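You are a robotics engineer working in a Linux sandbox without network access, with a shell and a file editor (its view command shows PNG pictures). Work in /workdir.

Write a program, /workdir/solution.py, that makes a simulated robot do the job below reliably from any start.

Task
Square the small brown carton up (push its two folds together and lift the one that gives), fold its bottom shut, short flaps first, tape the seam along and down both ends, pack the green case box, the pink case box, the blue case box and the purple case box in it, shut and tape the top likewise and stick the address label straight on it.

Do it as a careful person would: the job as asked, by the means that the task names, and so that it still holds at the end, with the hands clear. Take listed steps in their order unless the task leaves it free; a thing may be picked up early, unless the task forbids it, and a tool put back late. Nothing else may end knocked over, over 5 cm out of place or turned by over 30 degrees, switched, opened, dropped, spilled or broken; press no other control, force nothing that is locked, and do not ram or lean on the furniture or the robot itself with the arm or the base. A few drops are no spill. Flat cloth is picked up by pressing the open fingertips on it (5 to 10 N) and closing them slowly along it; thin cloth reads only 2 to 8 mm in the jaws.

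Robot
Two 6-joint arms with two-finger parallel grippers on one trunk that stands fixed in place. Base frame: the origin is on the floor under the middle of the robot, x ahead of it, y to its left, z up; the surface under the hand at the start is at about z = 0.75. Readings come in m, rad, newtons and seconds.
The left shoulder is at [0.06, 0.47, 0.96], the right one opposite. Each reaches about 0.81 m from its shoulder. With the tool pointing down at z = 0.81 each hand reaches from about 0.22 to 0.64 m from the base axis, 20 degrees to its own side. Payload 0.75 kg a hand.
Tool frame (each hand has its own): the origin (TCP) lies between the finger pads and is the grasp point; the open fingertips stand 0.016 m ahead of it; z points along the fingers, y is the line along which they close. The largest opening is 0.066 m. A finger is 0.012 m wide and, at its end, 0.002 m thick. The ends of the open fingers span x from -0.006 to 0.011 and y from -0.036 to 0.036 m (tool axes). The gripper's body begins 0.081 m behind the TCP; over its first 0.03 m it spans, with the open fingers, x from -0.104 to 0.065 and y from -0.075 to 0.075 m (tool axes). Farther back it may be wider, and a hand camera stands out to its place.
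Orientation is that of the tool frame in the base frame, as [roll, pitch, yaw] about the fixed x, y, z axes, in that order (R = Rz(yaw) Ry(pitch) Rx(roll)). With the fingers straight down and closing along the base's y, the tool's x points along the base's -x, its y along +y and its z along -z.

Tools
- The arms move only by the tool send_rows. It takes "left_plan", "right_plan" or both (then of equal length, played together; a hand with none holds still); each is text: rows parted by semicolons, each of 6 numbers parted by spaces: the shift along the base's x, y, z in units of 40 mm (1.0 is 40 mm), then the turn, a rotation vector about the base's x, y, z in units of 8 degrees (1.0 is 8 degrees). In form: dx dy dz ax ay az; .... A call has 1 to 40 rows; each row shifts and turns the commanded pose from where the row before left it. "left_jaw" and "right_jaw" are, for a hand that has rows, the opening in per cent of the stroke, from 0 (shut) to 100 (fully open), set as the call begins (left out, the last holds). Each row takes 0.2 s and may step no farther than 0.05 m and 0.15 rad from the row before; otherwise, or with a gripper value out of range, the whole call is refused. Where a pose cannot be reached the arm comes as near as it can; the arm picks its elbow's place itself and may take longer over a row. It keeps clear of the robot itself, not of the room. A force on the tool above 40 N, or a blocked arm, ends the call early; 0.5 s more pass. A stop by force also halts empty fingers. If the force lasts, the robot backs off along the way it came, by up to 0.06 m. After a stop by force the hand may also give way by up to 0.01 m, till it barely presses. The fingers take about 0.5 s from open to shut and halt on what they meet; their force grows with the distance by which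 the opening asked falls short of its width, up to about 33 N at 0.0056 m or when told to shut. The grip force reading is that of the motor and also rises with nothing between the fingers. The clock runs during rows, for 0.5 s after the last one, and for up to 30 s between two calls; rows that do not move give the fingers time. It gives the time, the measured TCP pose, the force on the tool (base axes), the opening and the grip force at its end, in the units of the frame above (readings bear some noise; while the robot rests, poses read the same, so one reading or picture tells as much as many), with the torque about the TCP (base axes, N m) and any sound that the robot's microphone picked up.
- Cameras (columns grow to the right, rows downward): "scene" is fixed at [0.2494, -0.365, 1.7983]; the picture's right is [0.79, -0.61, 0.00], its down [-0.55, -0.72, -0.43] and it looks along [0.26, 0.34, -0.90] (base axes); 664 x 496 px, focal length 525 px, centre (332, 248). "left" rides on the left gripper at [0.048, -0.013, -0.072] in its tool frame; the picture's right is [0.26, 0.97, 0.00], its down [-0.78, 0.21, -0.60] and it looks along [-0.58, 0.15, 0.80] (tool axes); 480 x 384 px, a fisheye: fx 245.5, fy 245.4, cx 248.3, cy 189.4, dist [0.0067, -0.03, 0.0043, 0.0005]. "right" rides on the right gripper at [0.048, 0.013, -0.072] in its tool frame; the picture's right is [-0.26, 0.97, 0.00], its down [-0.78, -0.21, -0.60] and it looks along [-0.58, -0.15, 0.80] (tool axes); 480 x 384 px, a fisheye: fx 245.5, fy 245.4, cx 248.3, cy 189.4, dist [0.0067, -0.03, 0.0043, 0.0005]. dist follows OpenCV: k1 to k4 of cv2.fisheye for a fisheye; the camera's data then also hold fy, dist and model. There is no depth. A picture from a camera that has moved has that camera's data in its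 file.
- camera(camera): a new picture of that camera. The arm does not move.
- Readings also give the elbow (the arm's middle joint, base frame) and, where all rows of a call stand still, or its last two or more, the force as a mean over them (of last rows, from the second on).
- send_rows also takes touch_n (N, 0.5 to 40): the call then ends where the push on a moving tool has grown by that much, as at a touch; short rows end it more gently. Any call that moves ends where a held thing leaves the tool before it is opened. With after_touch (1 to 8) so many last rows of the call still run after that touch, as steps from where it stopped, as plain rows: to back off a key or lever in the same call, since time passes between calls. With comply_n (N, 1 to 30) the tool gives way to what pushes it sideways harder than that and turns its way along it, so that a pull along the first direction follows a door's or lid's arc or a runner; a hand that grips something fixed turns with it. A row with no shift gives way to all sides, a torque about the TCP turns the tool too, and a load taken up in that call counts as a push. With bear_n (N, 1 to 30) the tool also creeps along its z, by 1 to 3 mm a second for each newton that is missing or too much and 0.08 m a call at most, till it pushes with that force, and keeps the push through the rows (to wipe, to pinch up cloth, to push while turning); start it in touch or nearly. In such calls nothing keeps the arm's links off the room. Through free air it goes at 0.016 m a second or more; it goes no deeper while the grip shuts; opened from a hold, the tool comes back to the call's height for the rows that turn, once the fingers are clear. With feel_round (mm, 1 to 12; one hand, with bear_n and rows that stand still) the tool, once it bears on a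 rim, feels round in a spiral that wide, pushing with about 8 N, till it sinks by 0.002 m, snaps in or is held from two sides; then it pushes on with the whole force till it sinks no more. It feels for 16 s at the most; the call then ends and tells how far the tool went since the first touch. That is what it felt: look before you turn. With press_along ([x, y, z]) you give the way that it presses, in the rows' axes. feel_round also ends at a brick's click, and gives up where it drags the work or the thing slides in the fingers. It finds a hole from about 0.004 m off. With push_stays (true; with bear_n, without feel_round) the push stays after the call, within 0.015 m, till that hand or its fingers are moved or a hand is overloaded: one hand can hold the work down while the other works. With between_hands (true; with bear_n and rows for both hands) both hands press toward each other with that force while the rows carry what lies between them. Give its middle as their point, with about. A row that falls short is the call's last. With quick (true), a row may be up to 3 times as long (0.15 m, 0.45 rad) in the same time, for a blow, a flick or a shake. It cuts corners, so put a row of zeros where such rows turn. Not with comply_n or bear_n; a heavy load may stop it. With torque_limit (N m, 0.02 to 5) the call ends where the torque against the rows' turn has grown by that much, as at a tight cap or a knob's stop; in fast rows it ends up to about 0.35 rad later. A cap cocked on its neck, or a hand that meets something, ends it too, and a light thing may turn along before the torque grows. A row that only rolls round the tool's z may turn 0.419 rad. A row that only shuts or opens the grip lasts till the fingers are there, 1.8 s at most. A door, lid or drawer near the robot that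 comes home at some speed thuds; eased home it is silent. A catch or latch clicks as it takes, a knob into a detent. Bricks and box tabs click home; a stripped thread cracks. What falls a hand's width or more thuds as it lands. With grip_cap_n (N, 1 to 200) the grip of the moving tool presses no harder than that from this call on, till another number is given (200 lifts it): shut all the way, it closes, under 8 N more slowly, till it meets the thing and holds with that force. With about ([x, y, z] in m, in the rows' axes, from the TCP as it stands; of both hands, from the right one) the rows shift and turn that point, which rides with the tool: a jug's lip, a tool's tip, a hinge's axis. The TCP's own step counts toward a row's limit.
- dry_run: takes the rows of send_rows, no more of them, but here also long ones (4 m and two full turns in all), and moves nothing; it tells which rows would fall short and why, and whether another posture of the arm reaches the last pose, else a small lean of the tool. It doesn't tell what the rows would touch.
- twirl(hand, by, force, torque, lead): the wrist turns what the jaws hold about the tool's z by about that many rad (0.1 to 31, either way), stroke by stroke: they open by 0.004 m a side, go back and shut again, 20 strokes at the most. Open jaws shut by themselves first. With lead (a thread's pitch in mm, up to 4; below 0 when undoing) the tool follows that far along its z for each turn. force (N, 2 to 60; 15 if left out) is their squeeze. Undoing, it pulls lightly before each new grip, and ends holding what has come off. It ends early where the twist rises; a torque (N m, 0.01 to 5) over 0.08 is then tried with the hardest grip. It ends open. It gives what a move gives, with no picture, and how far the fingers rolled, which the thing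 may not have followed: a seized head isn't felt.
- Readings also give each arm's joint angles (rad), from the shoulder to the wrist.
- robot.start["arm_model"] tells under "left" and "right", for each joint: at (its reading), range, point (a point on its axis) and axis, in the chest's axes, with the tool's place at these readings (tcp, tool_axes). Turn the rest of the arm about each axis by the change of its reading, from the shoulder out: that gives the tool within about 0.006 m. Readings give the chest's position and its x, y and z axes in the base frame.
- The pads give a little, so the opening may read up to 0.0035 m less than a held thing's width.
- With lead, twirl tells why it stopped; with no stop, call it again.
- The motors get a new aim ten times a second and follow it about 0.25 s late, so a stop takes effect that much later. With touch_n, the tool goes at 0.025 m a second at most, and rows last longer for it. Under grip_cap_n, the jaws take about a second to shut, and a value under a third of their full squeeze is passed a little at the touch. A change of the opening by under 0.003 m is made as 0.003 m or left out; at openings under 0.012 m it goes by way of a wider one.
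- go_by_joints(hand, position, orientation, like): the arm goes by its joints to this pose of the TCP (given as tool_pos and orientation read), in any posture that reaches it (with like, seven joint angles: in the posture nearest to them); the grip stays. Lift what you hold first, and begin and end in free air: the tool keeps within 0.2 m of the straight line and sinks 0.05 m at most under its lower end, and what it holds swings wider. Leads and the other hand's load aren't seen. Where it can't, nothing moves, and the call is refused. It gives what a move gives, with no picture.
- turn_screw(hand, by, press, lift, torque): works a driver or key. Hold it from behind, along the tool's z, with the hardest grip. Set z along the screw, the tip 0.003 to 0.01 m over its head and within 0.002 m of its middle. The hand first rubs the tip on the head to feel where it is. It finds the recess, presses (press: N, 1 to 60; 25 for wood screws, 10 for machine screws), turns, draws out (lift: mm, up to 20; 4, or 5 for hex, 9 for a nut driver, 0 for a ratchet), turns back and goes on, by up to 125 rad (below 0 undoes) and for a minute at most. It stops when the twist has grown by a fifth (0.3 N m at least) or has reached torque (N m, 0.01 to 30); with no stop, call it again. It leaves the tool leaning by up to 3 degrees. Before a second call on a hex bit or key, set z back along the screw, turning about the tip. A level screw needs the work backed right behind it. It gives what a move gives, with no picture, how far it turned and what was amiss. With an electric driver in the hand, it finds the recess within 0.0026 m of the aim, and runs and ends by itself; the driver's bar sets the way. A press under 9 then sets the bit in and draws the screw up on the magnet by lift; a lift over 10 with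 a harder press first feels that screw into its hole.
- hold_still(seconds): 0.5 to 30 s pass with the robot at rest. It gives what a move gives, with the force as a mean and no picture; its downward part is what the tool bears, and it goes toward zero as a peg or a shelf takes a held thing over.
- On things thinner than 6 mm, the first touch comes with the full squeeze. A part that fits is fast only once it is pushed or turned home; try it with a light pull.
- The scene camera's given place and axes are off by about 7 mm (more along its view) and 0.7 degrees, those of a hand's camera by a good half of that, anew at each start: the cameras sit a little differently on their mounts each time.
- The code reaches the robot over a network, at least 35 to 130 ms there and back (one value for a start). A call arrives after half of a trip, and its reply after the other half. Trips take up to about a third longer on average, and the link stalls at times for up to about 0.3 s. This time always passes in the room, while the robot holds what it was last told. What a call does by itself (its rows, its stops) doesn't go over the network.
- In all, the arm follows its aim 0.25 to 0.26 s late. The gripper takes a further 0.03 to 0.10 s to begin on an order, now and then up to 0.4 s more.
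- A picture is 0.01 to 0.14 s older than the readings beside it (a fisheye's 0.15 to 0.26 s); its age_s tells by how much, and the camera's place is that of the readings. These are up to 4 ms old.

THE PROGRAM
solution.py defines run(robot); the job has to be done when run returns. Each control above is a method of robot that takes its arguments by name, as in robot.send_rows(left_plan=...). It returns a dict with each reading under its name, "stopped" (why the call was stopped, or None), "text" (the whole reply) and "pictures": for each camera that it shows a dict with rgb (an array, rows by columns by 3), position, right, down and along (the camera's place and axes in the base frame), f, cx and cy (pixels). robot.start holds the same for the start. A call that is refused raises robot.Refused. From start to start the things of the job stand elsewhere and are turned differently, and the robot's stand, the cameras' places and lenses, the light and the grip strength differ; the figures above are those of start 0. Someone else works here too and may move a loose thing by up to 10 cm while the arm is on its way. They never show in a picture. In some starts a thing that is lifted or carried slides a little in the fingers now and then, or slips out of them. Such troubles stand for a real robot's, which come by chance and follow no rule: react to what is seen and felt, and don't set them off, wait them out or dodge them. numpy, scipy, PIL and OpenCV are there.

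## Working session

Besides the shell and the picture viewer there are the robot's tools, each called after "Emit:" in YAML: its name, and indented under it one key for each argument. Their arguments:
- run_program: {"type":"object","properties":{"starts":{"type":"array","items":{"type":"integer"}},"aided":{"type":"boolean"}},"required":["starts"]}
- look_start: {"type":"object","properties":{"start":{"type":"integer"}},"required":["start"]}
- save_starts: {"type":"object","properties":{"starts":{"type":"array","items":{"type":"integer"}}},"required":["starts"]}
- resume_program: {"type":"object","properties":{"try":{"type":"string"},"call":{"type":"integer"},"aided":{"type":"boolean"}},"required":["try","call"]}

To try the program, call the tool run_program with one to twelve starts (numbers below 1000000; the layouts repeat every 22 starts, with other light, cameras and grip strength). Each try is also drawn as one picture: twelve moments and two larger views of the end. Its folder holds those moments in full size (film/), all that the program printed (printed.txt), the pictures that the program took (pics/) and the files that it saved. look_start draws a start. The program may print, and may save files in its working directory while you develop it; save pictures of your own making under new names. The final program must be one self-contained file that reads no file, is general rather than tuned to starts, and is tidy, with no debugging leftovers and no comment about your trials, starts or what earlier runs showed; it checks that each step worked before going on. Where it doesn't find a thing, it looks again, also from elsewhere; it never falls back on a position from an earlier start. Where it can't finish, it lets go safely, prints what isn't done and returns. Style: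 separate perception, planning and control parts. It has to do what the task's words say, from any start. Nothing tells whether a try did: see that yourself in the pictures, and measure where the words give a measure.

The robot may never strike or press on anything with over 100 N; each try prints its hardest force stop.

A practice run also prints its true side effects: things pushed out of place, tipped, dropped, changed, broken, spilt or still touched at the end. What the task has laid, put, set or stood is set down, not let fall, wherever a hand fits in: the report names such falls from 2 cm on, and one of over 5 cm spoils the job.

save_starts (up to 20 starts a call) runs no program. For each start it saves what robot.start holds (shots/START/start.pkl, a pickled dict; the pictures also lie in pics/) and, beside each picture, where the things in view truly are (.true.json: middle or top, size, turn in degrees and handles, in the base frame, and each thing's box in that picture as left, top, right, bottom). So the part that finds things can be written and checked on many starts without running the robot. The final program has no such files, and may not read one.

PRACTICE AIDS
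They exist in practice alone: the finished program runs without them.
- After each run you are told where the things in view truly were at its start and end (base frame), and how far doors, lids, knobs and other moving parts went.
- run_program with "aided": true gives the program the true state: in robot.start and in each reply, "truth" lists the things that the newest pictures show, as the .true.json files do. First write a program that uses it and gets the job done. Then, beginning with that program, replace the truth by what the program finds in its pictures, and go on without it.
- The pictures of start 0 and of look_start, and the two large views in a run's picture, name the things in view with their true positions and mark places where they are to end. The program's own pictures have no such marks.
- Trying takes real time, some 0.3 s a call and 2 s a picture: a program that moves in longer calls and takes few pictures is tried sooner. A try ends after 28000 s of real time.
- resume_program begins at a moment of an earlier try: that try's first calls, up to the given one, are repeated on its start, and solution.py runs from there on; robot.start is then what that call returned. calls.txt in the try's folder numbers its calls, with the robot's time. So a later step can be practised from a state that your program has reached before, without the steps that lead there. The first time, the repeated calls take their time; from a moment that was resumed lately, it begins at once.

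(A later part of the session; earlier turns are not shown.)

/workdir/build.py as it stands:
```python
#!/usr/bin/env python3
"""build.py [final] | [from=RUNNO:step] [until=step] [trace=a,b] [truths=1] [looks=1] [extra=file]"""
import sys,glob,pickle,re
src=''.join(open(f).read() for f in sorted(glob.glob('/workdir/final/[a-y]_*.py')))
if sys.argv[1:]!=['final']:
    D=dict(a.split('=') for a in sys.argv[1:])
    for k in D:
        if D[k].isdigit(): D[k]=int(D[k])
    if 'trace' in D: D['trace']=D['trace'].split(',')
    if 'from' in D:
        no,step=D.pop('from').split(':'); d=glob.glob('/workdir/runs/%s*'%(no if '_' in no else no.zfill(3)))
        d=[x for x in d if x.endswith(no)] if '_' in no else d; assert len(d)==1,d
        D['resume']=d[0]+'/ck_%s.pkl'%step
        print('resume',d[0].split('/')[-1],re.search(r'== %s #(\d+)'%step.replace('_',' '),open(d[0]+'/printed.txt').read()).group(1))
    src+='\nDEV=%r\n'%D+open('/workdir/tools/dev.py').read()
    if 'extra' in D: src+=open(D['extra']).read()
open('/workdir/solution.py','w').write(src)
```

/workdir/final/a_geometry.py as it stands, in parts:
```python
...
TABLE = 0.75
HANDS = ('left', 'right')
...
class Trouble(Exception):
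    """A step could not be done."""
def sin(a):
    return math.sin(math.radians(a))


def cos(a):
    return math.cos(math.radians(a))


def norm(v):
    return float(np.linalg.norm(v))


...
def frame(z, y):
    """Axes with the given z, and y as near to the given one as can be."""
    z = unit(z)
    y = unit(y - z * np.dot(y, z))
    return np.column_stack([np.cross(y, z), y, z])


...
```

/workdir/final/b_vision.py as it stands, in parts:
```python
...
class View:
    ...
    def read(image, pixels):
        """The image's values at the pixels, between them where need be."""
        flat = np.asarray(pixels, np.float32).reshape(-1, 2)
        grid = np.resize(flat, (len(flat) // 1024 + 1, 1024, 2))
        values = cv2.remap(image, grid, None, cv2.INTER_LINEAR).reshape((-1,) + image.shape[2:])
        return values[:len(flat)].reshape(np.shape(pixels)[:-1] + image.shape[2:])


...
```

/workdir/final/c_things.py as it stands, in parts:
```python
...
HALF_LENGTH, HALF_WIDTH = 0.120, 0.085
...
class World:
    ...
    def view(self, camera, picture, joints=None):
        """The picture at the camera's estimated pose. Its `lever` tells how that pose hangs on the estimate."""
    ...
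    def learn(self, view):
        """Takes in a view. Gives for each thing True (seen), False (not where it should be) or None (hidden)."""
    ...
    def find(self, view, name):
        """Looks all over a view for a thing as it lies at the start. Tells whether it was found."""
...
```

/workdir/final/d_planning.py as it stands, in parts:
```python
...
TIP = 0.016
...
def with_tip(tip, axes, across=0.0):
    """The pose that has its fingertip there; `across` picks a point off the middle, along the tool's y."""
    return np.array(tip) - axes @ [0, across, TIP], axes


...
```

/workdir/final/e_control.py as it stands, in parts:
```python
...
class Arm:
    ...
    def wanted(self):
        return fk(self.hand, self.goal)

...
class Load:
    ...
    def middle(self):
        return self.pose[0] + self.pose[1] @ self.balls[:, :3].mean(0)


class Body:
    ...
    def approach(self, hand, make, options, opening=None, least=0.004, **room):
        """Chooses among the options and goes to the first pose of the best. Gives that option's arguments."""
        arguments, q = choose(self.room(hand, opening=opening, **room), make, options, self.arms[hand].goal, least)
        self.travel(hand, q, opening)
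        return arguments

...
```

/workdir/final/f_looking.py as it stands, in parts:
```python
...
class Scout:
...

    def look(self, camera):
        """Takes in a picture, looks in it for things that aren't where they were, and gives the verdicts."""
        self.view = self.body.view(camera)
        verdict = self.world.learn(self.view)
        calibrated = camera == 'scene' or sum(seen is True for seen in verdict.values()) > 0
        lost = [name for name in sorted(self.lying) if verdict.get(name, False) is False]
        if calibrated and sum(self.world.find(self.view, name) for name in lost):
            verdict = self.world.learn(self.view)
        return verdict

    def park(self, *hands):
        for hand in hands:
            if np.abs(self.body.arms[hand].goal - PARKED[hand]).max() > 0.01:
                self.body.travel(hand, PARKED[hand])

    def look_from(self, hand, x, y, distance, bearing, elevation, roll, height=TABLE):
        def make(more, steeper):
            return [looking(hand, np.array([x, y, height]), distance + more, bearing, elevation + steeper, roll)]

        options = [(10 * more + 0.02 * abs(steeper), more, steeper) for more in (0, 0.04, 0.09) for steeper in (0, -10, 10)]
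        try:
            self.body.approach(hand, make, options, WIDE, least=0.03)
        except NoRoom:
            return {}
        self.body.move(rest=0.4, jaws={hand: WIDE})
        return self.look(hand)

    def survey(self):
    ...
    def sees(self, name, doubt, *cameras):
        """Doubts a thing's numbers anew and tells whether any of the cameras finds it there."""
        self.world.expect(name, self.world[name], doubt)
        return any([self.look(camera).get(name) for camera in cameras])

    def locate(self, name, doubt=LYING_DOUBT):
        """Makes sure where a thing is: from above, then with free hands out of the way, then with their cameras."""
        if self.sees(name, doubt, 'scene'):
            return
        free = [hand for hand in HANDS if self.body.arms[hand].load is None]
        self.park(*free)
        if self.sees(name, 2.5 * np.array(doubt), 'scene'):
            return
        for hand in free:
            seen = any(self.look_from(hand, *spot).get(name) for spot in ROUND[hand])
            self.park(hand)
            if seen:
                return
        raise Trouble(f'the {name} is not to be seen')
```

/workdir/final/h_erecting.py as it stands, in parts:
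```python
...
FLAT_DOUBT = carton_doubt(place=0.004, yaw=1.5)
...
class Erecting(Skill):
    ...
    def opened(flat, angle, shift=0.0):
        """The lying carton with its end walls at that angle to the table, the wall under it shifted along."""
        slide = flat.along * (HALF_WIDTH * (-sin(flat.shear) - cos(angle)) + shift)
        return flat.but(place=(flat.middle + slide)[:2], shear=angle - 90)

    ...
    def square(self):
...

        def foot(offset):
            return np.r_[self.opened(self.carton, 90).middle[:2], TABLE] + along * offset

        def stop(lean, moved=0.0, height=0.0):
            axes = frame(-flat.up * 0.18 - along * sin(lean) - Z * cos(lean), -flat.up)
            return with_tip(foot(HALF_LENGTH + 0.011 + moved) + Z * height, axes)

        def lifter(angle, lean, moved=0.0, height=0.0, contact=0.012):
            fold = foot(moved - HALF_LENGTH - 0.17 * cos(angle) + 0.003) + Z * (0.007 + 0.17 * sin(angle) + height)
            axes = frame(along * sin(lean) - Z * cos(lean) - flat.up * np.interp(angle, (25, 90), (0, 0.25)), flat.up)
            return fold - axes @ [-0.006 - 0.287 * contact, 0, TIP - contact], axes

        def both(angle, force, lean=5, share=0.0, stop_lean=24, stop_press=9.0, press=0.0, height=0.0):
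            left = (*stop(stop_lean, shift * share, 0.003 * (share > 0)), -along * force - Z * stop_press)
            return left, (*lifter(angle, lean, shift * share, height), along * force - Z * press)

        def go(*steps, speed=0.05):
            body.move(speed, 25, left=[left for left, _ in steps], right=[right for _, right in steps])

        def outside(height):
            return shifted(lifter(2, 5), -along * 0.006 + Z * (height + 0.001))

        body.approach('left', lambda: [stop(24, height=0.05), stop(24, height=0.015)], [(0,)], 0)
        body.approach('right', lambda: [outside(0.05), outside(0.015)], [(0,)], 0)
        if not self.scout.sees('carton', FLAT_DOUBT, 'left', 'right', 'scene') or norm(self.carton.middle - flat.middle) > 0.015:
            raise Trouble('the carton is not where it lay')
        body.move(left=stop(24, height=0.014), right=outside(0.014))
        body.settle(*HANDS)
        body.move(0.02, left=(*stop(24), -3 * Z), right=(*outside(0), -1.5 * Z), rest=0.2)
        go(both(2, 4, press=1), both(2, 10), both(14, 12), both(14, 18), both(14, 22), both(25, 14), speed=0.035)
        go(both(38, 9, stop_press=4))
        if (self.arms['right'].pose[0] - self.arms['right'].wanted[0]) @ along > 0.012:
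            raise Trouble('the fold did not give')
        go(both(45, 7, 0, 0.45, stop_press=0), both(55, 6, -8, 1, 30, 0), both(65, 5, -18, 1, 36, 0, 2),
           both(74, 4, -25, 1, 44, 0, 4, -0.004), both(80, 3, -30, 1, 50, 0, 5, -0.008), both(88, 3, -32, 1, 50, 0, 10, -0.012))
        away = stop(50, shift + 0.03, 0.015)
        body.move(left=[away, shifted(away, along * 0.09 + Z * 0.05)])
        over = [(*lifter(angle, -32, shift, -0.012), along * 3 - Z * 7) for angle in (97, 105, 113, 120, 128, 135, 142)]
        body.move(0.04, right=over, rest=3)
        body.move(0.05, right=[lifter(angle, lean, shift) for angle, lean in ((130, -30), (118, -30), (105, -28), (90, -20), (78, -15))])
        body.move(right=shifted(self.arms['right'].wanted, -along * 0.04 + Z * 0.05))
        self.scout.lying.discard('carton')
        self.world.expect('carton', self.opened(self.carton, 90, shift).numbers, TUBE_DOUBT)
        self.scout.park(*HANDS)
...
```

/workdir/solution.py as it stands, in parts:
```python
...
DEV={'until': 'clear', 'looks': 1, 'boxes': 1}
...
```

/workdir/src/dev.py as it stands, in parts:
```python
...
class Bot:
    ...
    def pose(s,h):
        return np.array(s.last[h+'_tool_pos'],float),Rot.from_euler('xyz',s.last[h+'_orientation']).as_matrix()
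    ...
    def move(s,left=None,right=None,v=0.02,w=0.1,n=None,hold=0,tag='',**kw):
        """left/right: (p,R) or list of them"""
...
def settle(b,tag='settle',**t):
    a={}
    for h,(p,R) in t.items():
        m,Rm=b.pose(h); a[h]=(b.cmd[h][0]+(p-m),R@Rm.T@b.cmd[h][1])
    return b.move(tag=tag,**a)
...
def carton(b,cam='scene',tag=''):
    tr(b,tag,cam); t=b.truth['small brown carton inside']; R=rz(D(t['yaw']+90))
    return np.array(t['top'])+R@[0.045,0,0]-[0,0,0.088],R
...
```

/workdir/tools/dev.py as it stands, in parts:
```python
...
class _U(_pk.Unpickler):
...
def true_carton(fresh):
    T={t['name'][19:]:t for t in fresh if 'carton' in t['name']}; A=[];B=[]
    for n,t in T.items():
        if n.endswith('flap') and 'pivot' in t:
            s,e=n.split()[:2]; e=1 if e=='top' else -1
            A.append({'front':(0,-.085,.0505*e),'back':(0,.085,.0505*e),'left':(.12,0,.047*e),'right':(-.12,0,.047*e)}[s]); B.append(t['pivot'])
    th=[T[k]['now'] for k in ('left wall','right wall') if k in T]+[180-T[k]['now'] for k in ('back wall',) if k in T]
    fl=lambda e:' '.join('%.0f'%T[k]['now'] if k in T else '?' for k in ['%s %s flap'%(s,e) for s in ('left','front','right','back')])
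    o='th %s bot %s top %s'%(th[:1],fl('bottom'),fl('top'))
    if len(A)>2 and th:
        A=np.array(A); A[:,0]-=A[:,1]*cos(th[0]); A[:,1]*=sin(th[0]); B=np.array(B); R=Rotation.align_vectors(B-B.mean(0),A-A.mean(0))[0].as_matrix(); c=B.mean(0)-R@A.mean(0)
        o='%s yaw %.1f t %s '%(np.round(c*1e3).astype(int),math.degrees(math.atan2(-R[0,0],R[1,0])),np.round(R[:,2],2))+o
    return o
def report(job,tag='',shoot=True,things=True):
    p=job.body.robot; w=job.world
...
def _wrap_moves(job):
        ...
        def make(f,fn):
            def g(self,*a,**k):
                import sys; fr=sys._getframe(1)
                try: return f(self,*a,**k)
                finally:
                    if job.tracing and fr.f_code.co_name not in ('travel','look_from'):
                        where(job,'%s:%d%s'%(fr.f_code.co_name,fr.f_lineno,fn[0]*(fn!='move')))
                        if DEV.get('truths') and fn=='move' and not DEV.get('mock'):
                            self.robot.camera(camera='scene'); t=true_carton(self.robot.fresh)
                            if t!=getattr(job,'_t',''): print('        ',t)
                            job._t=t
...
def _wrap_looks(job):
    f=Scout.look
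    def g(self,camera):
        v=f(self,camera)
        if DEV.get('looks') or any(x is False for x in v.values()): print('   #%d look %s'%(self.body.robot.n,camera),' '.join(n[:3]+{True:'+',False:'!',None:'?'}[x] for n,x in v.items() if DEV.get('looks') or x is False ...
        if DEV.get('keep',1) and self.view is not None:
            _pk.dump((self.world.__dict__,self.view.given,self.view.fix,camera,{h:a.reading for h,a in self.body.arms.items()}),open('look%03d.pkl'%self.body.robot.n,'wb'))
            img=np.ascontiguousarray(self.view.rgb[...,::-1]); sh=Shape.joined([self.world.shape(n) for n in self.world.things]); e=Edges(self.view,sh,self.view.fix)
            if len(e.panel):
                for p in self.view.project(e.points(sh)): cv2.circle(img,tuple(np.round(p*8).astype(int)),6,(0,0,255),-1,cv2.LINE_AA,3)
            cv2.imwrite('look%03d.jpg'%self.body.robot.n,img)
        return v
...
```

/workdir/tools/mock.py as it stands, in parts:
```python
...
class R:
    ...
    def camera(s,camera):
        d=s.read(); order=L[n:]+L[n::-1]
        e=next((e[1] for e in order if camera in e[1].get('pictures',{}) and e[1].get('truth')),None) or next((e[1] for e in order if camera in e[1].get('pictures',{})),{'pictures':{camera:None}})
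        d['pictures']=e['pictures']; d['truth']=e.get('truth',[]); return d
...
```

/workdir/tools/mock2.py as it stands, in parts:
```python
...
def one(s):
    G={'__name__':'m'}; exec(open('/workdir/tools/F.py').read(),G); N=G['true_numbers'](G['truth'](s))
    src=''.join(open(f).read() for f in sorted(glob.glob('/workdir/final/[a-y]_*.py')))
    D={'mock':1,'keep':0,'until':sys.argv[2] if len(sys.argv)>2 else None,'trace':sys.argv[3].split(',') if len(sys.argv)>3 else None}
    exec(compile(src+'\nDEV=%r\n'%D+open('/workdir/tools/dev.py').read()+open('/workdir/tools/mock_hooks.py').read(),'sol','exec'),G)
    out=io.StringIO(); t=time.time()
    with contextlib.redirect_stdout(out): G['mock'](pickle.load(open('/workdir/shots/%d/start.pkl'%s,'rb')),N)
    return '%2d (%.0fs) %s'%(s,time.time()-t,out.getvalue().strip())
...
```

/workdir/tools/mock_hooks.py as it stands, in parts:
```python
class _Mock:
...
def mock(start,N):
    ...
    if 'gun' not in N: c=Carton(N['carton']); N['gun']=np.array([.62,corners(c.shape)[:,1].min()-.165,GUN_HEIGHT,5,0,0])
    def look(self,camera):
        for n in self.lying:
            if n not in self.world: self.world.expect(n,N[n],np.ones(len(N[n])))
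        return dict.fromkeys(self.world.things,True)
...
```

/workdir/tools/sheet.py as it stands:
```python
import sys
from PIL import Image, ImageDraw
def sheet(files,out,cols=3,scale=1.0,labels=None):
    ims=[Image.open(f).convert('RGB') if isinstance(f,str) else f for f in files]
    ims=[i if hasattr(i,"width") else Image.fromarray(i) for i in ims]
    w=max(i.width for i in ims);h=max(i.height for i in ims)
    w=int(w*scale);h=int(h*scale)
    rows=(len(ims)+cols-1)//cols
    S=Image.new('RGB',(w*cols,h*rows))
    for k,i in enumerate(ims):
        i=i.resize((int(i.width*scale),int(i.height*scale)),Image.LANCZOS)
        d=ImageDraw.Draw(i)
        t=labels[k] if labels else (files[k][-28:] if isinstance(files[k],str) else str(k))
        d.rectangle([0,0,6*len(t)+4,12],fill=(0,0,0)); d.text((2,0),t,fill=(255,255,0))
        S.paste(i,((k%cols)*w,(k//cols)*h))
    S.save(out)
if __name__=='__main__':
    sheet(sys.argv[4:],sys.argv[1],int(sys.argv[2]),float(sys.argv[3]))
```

Emit:
run_program:
  starts: [1]
  aided: true

```text
start 1: the program ran to its end; ended at 132 s after 89 calls; force stops 0; side effects: none; picture: runs/056_start1/film.png
truly, at the start (base frame, m): green case box middle [0.346, 0.102, 0.769], turned -41.0 degrees; small brown carton inside top [0.435, -0.085, 0.838], turned -90.0 degrees; pink case box middle [0.376, 0.24, 0.769], turned 170.0 degrees; blue case box middle [0.487, 0.139, 0.769], turned 90.0 degrees; purple case box middle [0.692, -0.273, 0.769], turned -83.0 degrees; address label middle [0.625, 0.16, 0.825], turned -90.0 degrees; small brown carton back bottom flap middle [0.386, -0.255, 0.762], turned to 0.0 degrees (shut 90.0, open 0.0); small brown carton front bottom flap middle [0.386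, -0.085, 0.752], turned to 0.0 degrees (shut 90.0, open 0.0); small brown carton back wall middle [0.48, -0.255, 0.762], turned to 178.0 degrees (shut 90.0, open 0.0); small brown carton left bottom flap middle [0.39, -0.05, 0.759], turned to 0.0 degrees (shut 90.0, open 0.0); small brown carton left wall middle [0.48, -0.05, 0.759], turned to 2.0 degrees (shut 90.0, open 0.0); small brown carton back top flap middle [0.574, -0.255, 0.762], turned to 0.0 degrees (shut 90.0, open 0.0); small brown carton front top flap middle [0.574, -0.085, 0.752], turned to 0.0 degrees (shut 90.0, open 0.0); small brown carton left top flap middle [0.57, -0.05, 0.759], turned to 0.0 degrees (shut 90.0, open 0.0); red tape gun middle [0.499, -0.503, 0.779], turned 5.0 degrees; label feeder middle [0.651, 0.16, 0.787], turned -90.0 degrees
truly, at the end (base frame, m): small brown carton middle [0.48, -0.085, 0.752], turned -90.0 degrees; green case box middle [0.413, 0.533, 0.769], turned 10.0 degrees; small brown carton inside top [0.435, -0.085, 0.838], turned -90.0 degrees; pink case box middle [0.414, 0.405, 0.769], turned 169.0 degrees; blue case box middle [0.533, 0.404, 0.769], turned 172.0 degrees; purple case box middle [0.692, -0.273, 0.769], turned -83.0 degrees; address label middle [0.625, 0.16, 0.825], turned -90.0 degrees; label feeder middle [0.651, 0.16, 0.787], turned -90.0 degrees
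truly, parts that move: small brown carton back bottom flap turns from 90 (shut) to 0 (open) degrees: 0 at the start, 0 to 0 on the way, 0 at the end; small brown carton front bottom flap turns from 90 (shut) to 0 (open) degrees: 0 at the start, 0 to 0 on the way, 0 at the end; small brown carton back wall turns from 90 (shut) to 0 (open) degrees: 178 at the start, 178 to 178 on the way, 178 at the end; small brown carton left bottom flap turns from 90 (shut) to 0 (open) degrees: 0 at the start, 0 to 0 on the way, 0 at the end; small brown carton left wall turns from 90 (shut) to 0 (open) degrees: 2 at the start, 2 to 2 on the way, 2 at the end; small brown carton back top flap turns from 90 (shut) to 0 (open) degrees: 0 at the start, 0 to 0 on the way, 0 at the end; small brown carton front top flap turns from 90 (shut) to 0 (open) degrees: 0 at the start, 0 to 0 on the way, 0 at the end; small brown carton left top flap turns from 90 (shut) to 0 (open) degrees: 0 at the start, 0 to 0 on the way, 0 at the end
   #5 look scene blu+ car+ fee+ gre+ gun+ pin+ pur+
   #8 look left gun! blu+ car+ fee+ gre+ pin+ pur?
   #11 look left blu+ car+ fee+ gre+ gun+ pin? pur+
   #14 look left gun! blu+ car+ fee+ gre+ pin? pur+
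   #17 look left gun! blu+ car+ fee+ gre+ pin+ pur+
   #20 look left gun! blu+ car+ fee+ gre+ pin+ pur+
   #24 look right blu? car+ fee+ gre? gun+ pin? pur+
   #27 look right blu? car+ fee+ gre+ gun+ pin? pur+
   #30 look right blu+ car+ fee+ gre+ gun? pin+ pur+
   #33 look right gun! blu+ car+ fee+ gre+ pin+ pur+
   #36 look right blu? car+ fee? gre? gun+ pin? pur+
   #38 look scene blu+ car+ fee+ gre+ gun+ pin+ pur+
    est [ 482 -173  756] yaw -0.5 roll -90 sh -88.0 up [0 0 0 0]
    tru th [] bot ? ? ? ? top ? ? ? ?
   box err gr 5 -2 -0 | pi 6 -2 -1 | bl 6 -3 -1 | pu 1 -5 1
== survey #39 t59 cpu12
   #41 look left blu+ car? fee+ gre+ gun? pur? pin+
   #42 look scene blu+ car+ fee+ gre+ gun+ pur+ pin+
   #56 look scene blu+ car+ fee+ gre+ gun+ pur+ pin+
   #59 look left gun! fee! car+ gre? pur+ pin? blu+
   #60 look scene car+ fee+ gre+ gun+ pur+ pin+ blu?
   #72 look scene car+ fee+ gre+ gun+ pur+ pin+ blu+
   #75 look left gun! car+ fee+ pur+ pin? blu? gre+
   #76 look scene car+ fee+ gun+ pur+ pin+ blu+ gre?
   #88 look scene car+ fee+ gun+ pur+ pin+ blu+ gre+
    est [ 482 -174  756] yaw -0.4 roll -90 sh -88.0 up [0 0 0 0]
    tru th [] bot ? ? ? ? top ? ? ? ?
   box err gr 8 -4 -0 | pi 7 -5 -0 | bl 7 -5 -1 | pu 1 -6 1
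== clear #89 t132 cpu6
```

```bash
cd /workdir; python3 tools/sheet.py view/a.png 2 1.3 runs/056_start1/look014.jpg runs/056_start1/look059.jpg runs/056_start1/look033.jpg runs/056_start1/look075.jpg
```

```text
(no output)
```

View /workdir/view/a.png

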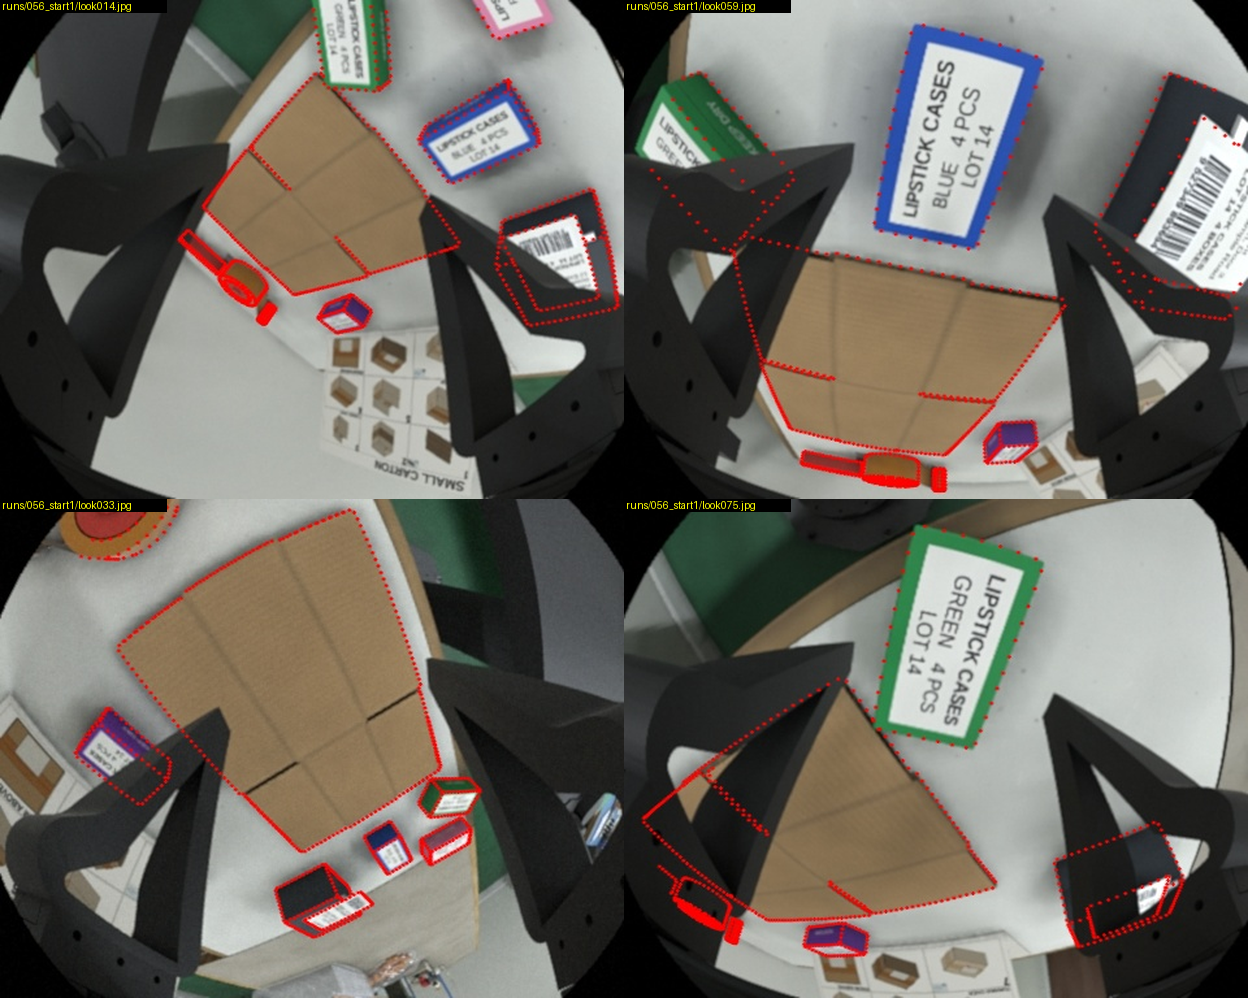

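```bash
cd /workdir; cat > tools/ed.py <<'E'
import glob
def sub(f,a,b,n=1):
    f=glob.glob('/workdir/final/%s_*.py'%f)[0] if len(f)==1 else f
    s=open(f).read(); assert s.count(a)==n,(f,a,s.count(a)); open(f,'w').write(s.replace(a,b))
def cut(f,a,b,new):
    """replaces from a up to (not including) b"""
    f=glob.glob('/workdir/final/%s_*.py'%f)[0] if len(f)==1 else f
    s=open(f).read(); assert s.count(a)==1,(f,a,s.count(a)); i=s.index(a); j=s.index(b,i+len(a)) if b else len(s); open(f,'w').write(s[:i]+new+s[j:])
E
PYTHONPATH=tools python3 - <<'E'
from ed import *
cut('f','    def look(self, camera):','    def park(','''    def look(self, camera, sought=None):
        """Takes in a picture, looks in it for things that aren't where they were, and gives the verdicts."""
        self.view = self.body.view(camera)
        verdict = self.world.learn(self.view)
        lost = [name for name in sorted(self.lying)
                if name not in self.world or (verdict[name] is False and (camera == 'scene' or name == sought))]
        if (camera == 'scene' or any(verdict.values())) and sum(self.world.find(self.view, name) for name in lost):
            verdict = self.world.learn(self.view)
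        return verdict

''')
sub('f','bearing, elevation, roll, height=TABLE):','bearing, elevation, roll, height=TABLE, sought=None):')
sub('f','return self.look(hand)\n','return self.look(hand, sought)\n')
sub('f','self.look(camera).get(name) for','self.look(camera, name).get(name) for')
sub('f','self.look_from(hand, *spot).get(name)','self.look_from(hand, *spot, sought=name).get(name)')
sub('tools/dev.py','''    def g(self,camera):
        v=f(self,camera)
        if DEV.get('looks') or any(x is False for x in v.values()):''','''    def g(self,camera,sought=None):
        v=f(self,camera,sought)
        if DEV.get('looks') or any(x is False and (camera=='scene' or n in (sought,'carton')) for n,x in v.items()):''')
sub('tools/mock_hooks.py','def look(self,camera):','def look(self,camera,sought=None):')
sub('tools/dev.py','''+o
    return o''','''+o
    elif '' in T: o='front %s yaw %s tilt %s '%(T['']['centre'],T['']['yaw']+90,T['']['tilt'])+(o if th else '')
    return o''')
E
./build.py from=56:clear trace=flat,square,stand
```

```text
resume 056_start1 89
```

Emit:
resume_program:
  try: "056_start1"
  call: 89
  aided: true

```text
start 1: the program ran to its end; ended at 250 s after 66 calls; force stops 0; side effects: none; picture: runs/057_start1/film.png
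truly, at the start (base frame, m): green case box middle [0.346, 0.102, 0.769], turned -41.0 degrees; small brown carton inside top [0.435, -0.085, 0.838], turned -90.0 degrees; pink case box middle [0.376, 0.24, 0.769], turned 170.0 degrees; blue case box middle [0.487, 0.139, 0.769], turned 90.0 degrees; purple case box middle [0.692, -0.273, 0.769], turned -83.0 degrees; address label middle [0.625, 0.16, 0.825], turned -90.0 degrees; small brown carton back bottom flap middle [0.386, -0.255, 0.762], turned to 0.0 degrees (shut 90.0, open 0.0); small brown carton front bottom flap middle [0.386, -0.085, 0.752], turned to 0.0 degrees (shut 90.0, open 0.0); small brown carton back wall middle [0.48, -0.255, 0.762], turned to 178.0 degrees (shut 90.0, open 0.0); small brown carton left bottom flap middle [0.39, -0.05, 0.759], turned to 0.0 degrees (shut 90.0, open 0.0); small brown carton left wall middle [0.48, -0.05, 0.759], turned to 2.0 degrees (shut 90.0, open 0.0); small brown carton back top flap middle [0.574, -0.255, 0.762], turned to 0.0 degrees (shut 90.0, open 0.0); small brown carton front top flap middle [0.574, -0.085, 0.752], turned to 0.0 degrees (shut 90.0, open 0.0); small brown carton left top flap middle [0.57, -0.05, 0.759], turned to 0.0 degrees (shut 90.0, open 0.0); red tape gun middle [0.499, -0.503, 0.779], turned 5.0 degrees; label feeder middle [0.651, 0.16, 0.787], turned -90.0 degrees
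truly, at the end (base frame, m): green case box middle [0.413, 0.533, 0.769], turned 10.0 degrees; small brown carton inside top [0.382, -0.091, 0.838], turned -89.0 degrees; pink case box middle [0.414, 0.405, 0.769], turned 169.0 degrees; blue case box middle [0.533, 0.404, 0.769], turned 172.0 degrees; purple case box middle [0.692, -0.273, 0.769], turned -83.0 degrees; address label middle [0.625, 0.16, 0.825], turned -90.0 degrees
truly, parts that move: small brown carton back bottom flap turns from 90 (shut) to 0 (open) degrees: 0 at the start, 0 to 0 on the way, 0 at the end; small brown carton front bottom flap turns from 90 (shut) to 0 (open) degrees: 0 at the start, 0 to 0 on the way, 0 at the end; small brown carton back wall turns from 90 (shut) to 0 (open) degrees: 178 at the start, 178 to 178 on the way, 178 at the end; small brown carton left bottom flap turns from 90 (shut) to 0 (open) degrees: 0 at the start, 0 to 0 on the way, 0 at the end; small brown carton left wall turns from 90 (shut) to 0 (open) degrees: 2 at the start, 2 to 2 on the way, 2 at the end; small brown carton back top flap turns from 90 (shut) to 0 (open) degrees: 0 at the start, 0 to 0 on the way, 0 at the end; small brown carton front top flap turns from 90 (shut) to 0 (open) degrees: 0 at the start, 0 to 0 on the way, 0 at the end; small brown carton left top flap turns from 90 (shut) to 0 (open) degrees: 0 at the start, 0 to 0 on the way, 0 at the end
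   #93 drag:1295 |R tip 480 -194 769 e(-2 -1 0) F(0 0 3) g50.0
   #94 drag:1296s |R tip 482 -193 768 e(-1 1 -1) F(-9 -6 1) g50.0
   #95 drag:1297 |R tip 482 -193 762 e(0 1 1) F(-4 -2 23) g50.0
   #96 drag:1298 |R tip 424 -180 763 e(4 0 2) F(11 5 5) g50.4
   #97 drag:1299 |R tip 426 -180 812 e(2 1 -1) F(-1 -2 -5) g50.0
    est [ 430 -163  756] yaw -1.9 roll -90 sh -88.0 up [0 0 0 0]
    tru th [] bot ? ? ? ? top ? ? ? ?
== flat #101 t152 cpu3
   #107 square:1495 |L tip 438 51 766 e(1 -3 2) F(4 -2 3) g0.0 |R tip 423 -379 765 e(1 -1 -1) F(3 0 3) g0.0
   #110 square:1496s |L tip 437 54 762 e(0 1 -2) F(0 -1 1) g0.0 |R tip 423 -378 766 e(1 1 1) F(5 2 -4) g0.0
   #111 square:1497 |L tip 435 56 751 e(-1 2 1) F(-4 5 11) g0.0 |R tip 422 -378 752 e(0 1 1) F(-1 0 4) g0.0
   #112 go:1486 |L tip 420 32 757 e(-16 -21 7) F(1 -6 12) g0.0 |R tip 422 -340 821 e(-1 17 5) F(-2 -2 -5) g0.0
   #113 go:1486 |L tip 426 43 753 e(-10 -10 3) F(7 -7 -4) g0.0 |R tip 424 -327 853 e(0 10 4) F(-1 -1 -5) g0.0
   #114 go:1486 |L tip 433 -17 763 e(-1 -8 10) F(2 -2 8) g0.0 |R tip 424 -275 900 e(-4 2 -10) F(-6 -8 -1) g0.0
   #115 square:1505 |L tip 437 110 815 e(-2 -1 0) F(7 -6 -6) g0.0 |R tip 425 -274 900 e(-3 3 -10) F(-6 -6 -1) g0.0
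   #116 square:1507 |L tip 436 111 816 e(-3 0 1) F(5 -4 -5) g0.0 |R tip 430 -134 838 e(-3 3 -6) F(-7 -10 0) g0.0
   #117 square:1508 |L tip 435 111 817 e(-3 0 2) F(3 -2 -4) g0.0 |R tip 430 -302 916 e(3 2 2) F(8 6 0) g0.0
   #118 square:1509 |L tip 435 111 817 e(-3 0 2) F(2 -2 -5) g0.0 |R tip 427 -344 965 e(2 0 1) F(0 0 -5) g0.0
   #121 look scene car!
   #122 look scene car!
   #125 look left car! gun!
   #128 look left car! pur!
   #131 look left car!
   #134 look left car! gun!
   #137 look left gun! car!
   #141 look right car!
   #144 look right car!
   #147 look right gre! car!
   #150 look right gun! gre! car!
   #153 look right car!
FAILED square #154 Trouble('the carton is not to be seen') locate:1243 < square:1513 < do:1575
   #154 
    est [ 430 -140  838] yaw -1.8 roll -90 sh 0.0 up [0 0 0 0]
    tru th [] bot ? ? ? ? top ? ? ? ?
   box err gr 8 -4 -0 | pi 7 -4 -0 | bl 7 -5 -1 | pu 0 -6 0
```

```bash
cd /workdir; for d in runs/016* runs/017*; do echo $d; head -7 $d/printed.txt | cut -c1-170; done 2>/dev/null | head -50; sed -n '/^def run/,$p' runs/016_start1/solution.py | head -40; python3 tools/sheet.py view/a.png 2 1.3 runs/057_start1/look10[4-6].jpg
```

```text
runs/016_start1
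x 22,24,4.5 [np.float64(0.0), np.float64(0.4), np.float64(0.3), np.float64(0.5), np.float64(3.9), np.float64(4.1)] dz 0.0 3.6 d 413.2: 9>-0.4 12>-0.2 15>-0.2 18>1.8 21>2.
end    #21 t24 | L 474 50 762 e(23 29 2) r(1 1 2) F(1 22 9) g0.0 | R 466 -372 800 e(-3 -25 -9) r(-1 2 -1) F(4 -17 -2) g0.0 
   th [12.5] C None None None in [0.437, -0.077, 0.839] -92.0 
y 30,24,4.5 [np.float64(0.1), np.float64(0.2), np.float64(0.2), np.float64(0.0), np.float64(0.3), np.float64(3.6), np.float64(5.1)] dz -1.8 4.7 d 409.3: 9>4.6 12>8.4 dzL 
end    #43 t47 | L 474 45 763 e(4 6 5) r(-1 -1 1) F(-3 6 7) g0.0 | R 461 -369 799 e(-9 -3 -9) r(0 3 0) F(5 -1 -4) g0.0 
   th [2.0] C None None None in [0.438, -0.08, 0.838] -90.0 
y 30,24,2.0 [np.float64(0.1), np.float64(0.3), np.float64(0.1), np.float64(0.2), np.float64(0.4), np.float64(0.5), np.float64(0.5), np.float64(0.3), np.float64(0.4)] dz -
runs/017_start1
open   #11 t15 | L 470 50 763 e(19 22 4) r(0 1 1) F(4 15 8) g0.0 | R 469 -370 793 e(-7 -23 -11) r(-1 4 -1) F(1 -14 -3) g0.0 
   th [2.0] C None None None in [0.437, -0.071, 0.847] -90.0 
38     #14 t18 | L 470 50 763 e(5 7 2) r(0 1 0) F(4 1 5) g0.0 | R 474 -346 854 e(-3 -13 -13) r(-1 3 -1) F(-2 -8 -4) g0.0 
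   th [33.1] C None None None in [0.437, -0.078, 0.839] -90.0 
55     #17 t22 | L 475 -52 772 e(5 16 -10) r(2 2 0) F(-13 21 2) g0.0 | R 476 -414 895 e(-3 -5 -7) r(0 3 0) F(0 -4 -2) g0.0 
   th [53.5] C None None None in [0.44, -0.186, 0.845] -90.0 
74     #20 t26 | L 466 -59 760 e(-4 1 -3) r(0 2 -1) F(10 -10 2) g0.0 | R 475 -365 926 e(-1 -6 5) r(1 1 -1) F(-10 -8 0) g0.0 
def run(robot):
    b=Bot(robot)
    for ax,ll,lr,h in [('x',22,24,4.5),('y',30,24,4.5),('y',30,24,2),('y',30,24,6.5),('y',30,5,1),('x',22,5,1),('y',30,30,3.5),('y',24,24,4.5),('y',30,24,4.5)]:
        b.take(robot.camera(camera='scene')); t=b.truth['small brown carton inside']; C=rz(D(t['yaw']+90)); o=np.array(t['top'])+C@[0.045,0,0]; o[2]=0.75
        P=lambda x,y,z:o+C@np.array([x,y,z]); Y=C[:,1]
        z=[0.18,-math.sin(D(ll)),-math.cos(D(ll))]
        RL=C@(frame(z,x=[0,1,0]) if ax=='x' else frame(z,y=[0,1,0]))
        RR=C@frame([0,math.sin(D(lr)),-math.cos(D(lr))],x=[0,-1,0])
        yl=0.129 if ax=='x' else 0.125
        b.move(left=at(P(0,yl,0.05),RL),right=at(P(0,-0.302,0.05),RR),left_jaw=0,right_jaw=0,v=0.03,w=0.13,tag='_')
        reach(b,'_',left=at(P(0,yl,0.014),RL),right=at(P(0,-0.302,0.014),RR),v=0.015)
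        shift(b,'_',[0,0,-19],[0,0,-18],n=5)
        z0={k:b.pose(k)[0][2] for k in SIDE}; tl=(b.pose('left')[0],RL)
        zz=[]
        for i in range(9):
            e=z0['right']+h/1e3-b.pose('right')[0][2]
            if e<0.0005: break
            shift(b,'_',None,[0,0,7 if i==0 else max(e*1e3*0.8,1)],n=1); zz.append(round((b.pose('right')[0][2]-z0['right'])*1e3,1))
        c0=b.cmd['right'][0].copy(); trr=(b.pose('right')[0]+Y*(0.415-np.linalg.norm(tipof(b,'left')-tipof(b,'right')))*-1,RR); dzc=c0[2]-trr[0][2]
        def sq(F,lift,n=4):
            b.move(left=pushing(b,'left',tl,-Y*F+[0,0,-9]),right=pushing(b,'right',(trr[0]+[0,0,lift],RR),Y*F),n=n,tag='_')
            d=tipof(b,'left')-tipof(b,'right'); return np.linalg.norm(d)
        d0=sq(4,dzc*0.5); dz=[(b.pose(k)[0][2]-z0[k])*1e3 for k in SIDE]; d0=sq(9,dzc*0.5)
        o1='%s %d,%d,%.1f %s dz %.1f %.1f d %.1f:'%(ax,ll,lr,h,zz,*dz,d0*1e3)
        for F in (9,12,15,18,21,25):
            d=sq(F,0.035); o1+=' %d>%.1f'%(F,(d0-d)*1e3)
            if d0-d>0.005: break
        print(o1,'dzL %.1f'%((b.pose('left')[0][2]-z0['left'])*1e3)); b.show('end'); wall(b)
        sq(2,0.0,6)
        shift(b,'_',[0,0,8],-Y*25,n=4); shift(b,'_',[0,0,60],[0,0,60],n=3)
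    b.save()
```

View /workdir/view/a.png

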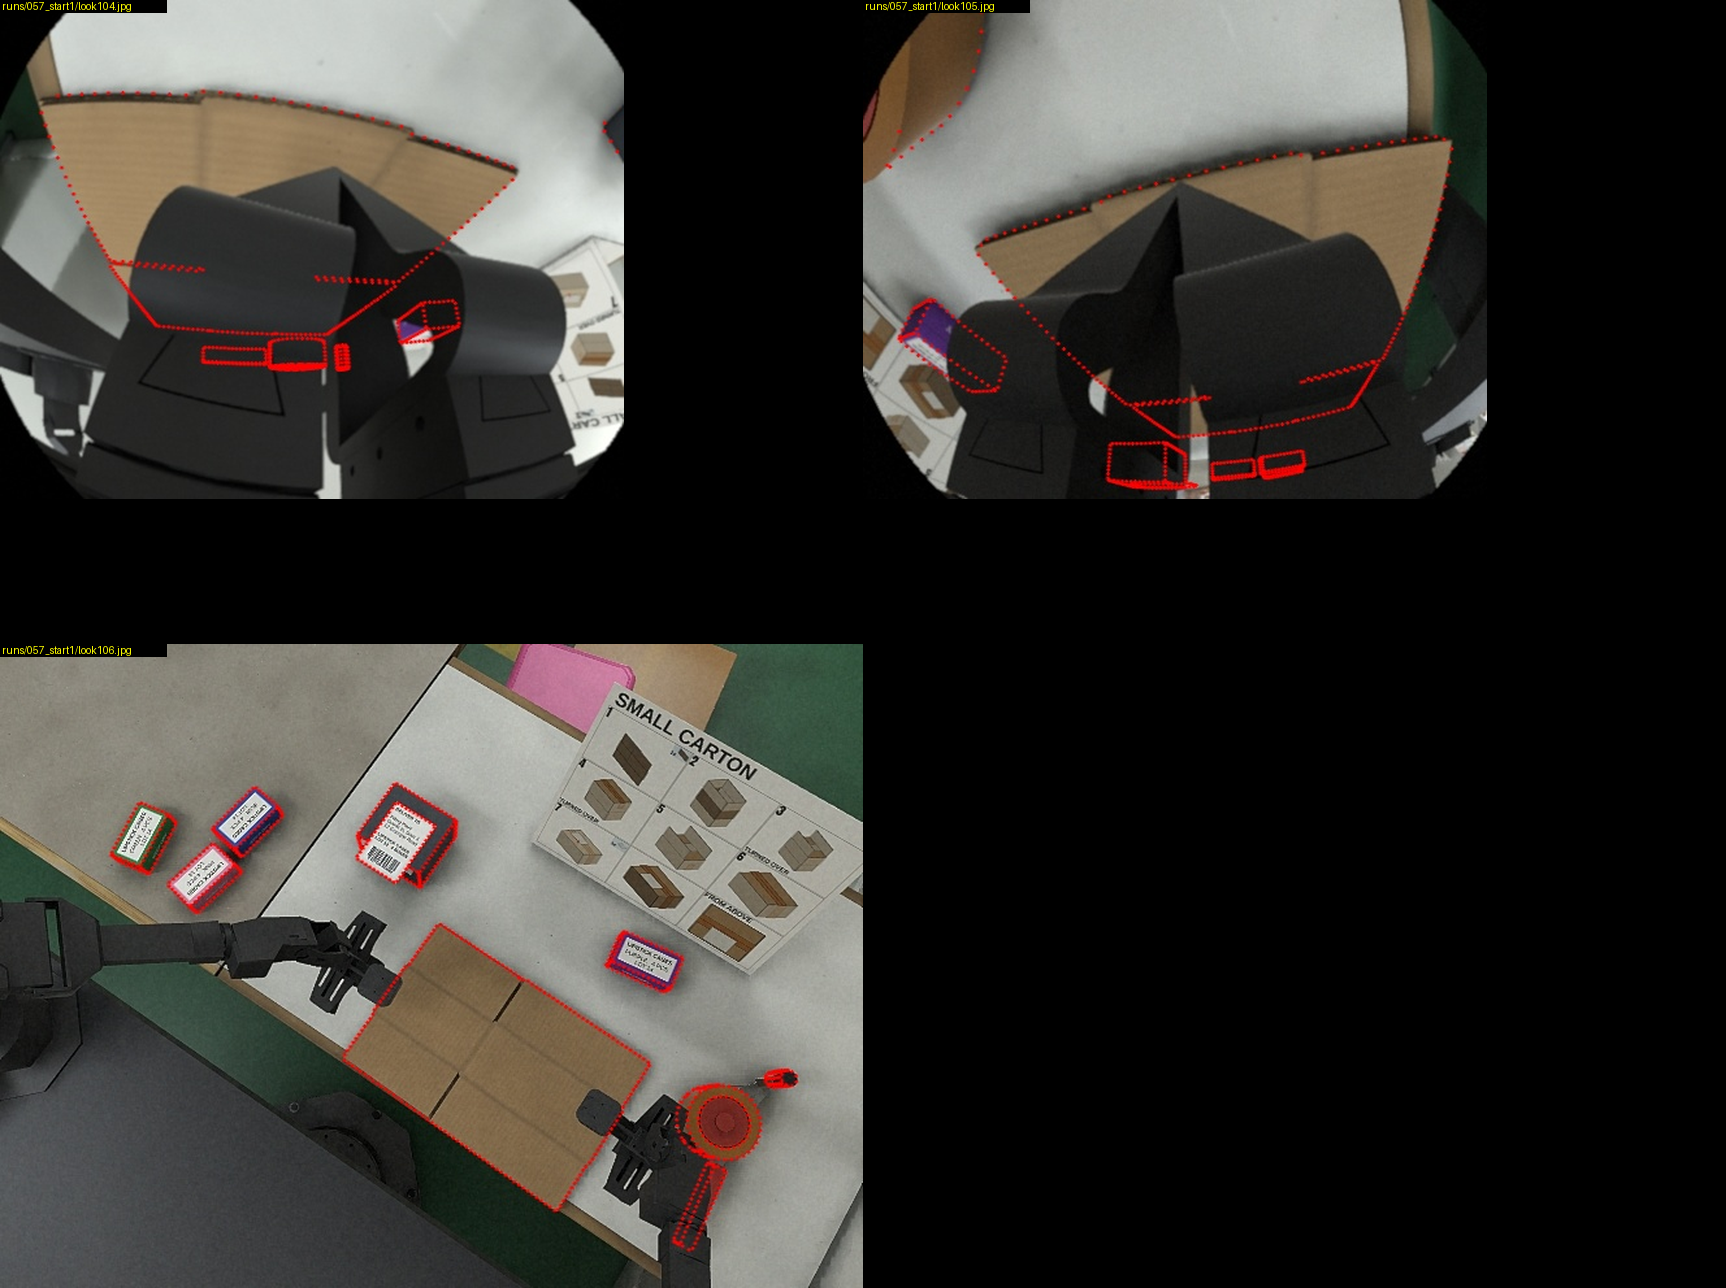

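```bash
cd /workdir; PYTHONPATH=tools python3 - <<'E'
from ed import *
cut('h','        def foot(offset):','        away = stop(50','''        def foot(offset):
            return np.r_[self.opened(self.carton, 90).middle[:2], TABLE] + along * offset

        def stop(lean, moved=0.0, height=0.0):
            axes = frame(-flat.up * 0.18 - along * sin(lean) - Z * cos(lean), -flat.up)
            return with_tip(foot(HALF_LENGTH + 0.006 + moved + felt['left']) + Z * height, axes)

        def lifter(angle, lean, moved=0.0, height=0.0, contact=0.011):
            fold = foot(moved + felt['right'] - HALF_LENGTH - 0.17 * cos(angle)) + Z * (0.005 + 0.17 * sin(angle) + height)
            axes = frame(along * sin(lean) - Z * cos(lean) - flat.up * np.interp(angle, (25, 90), (0, 0.25)), flat.up)
            return fold - axes @ [-0.006 - 0.287 * contact, 0, TIP - contact], axes

        def both(angle, force, lean=5, share=0.0, stop_lean=24, stop_press=10.0, press=0.0, height=0.0):
            left = (*stop(stop_lean, shift * share, 0.003 * (share > 0)), -along * force - Z * stop_press)
            return left, (*lifter(angle, lean, shift * share, height), along * force - Z * press)

        def go(*steps, speed=0.05):
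            for left, right in steps:
                body.move(speed, 25, left=left, right=right)

        def outside(height):
            return {'left': stop(24, 0.008, height), 'right': lifter(2, 5, -0.008, height)}

        felt = dict.fromkeys(HANDS, 0.0)
        for hand in HANDS:
            body.approach(hand, lambda: [outside(0.05)[hand], outside(0.015)[hand]], [(0,)], 0)
        if not self.scout.sees('carton', FLAT_DOUBT, 'left', 'right', 'scene') or norm(self.carton.middle - flat.middle) > 0.015:
            raise Trouble('the carton is not where it lay')
        body.move(**outside(0.012))
        body.settle(*HANDS)
        body.move(0.02, **{hand: (*pose, -2 * Z) for hand, pose in outside(0).items()})
        go(both(2, 7, stop_press=2, press=2), speed=0.02)
        felt = {hand: (arm.pose[0] - arm.wanted[0]) @ along for hand, arm in self.arms.items()}
        go(both(2, 12, press=1), both(5, 16), both(9, 18), both(14, 20), both(20, 20), both(27, 14), speed=0.035)
        go(both(38, 9, stop_press=4))
        if (self.arms['right'].pose[0] - self.arms['right'].wanted[0]) @ along > 0.006:
            raise Trouble('the fold did not give')
        go(both(45, 7, 0, 0.45, stop_press=0), both(55, 6, -8, 1, 30, 0), both(65, 5, -18, 1, 36, 0, 2),
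           both(74, 4, -25, 1, 44, 0, 4, -0.004), both(80, 3, -30, 1, 50, 0, 5, -0.008), both(88, 3, -32, 1, 50, 0, 10, -0.012))
''')
sub('tools/dev.py',"""self.robot.camera(camera='scene'); t=true_carton(self.robot.fresh)""","""self.robot.camera(camera=DEV['truths'] if DEV['truths']!=1 else 'scene'); t=true_carton(self.robot.fresh)""")
E
./build.py from=57:flat trace=square,stand truths=right
```

```text
resume 057_start1 101
```

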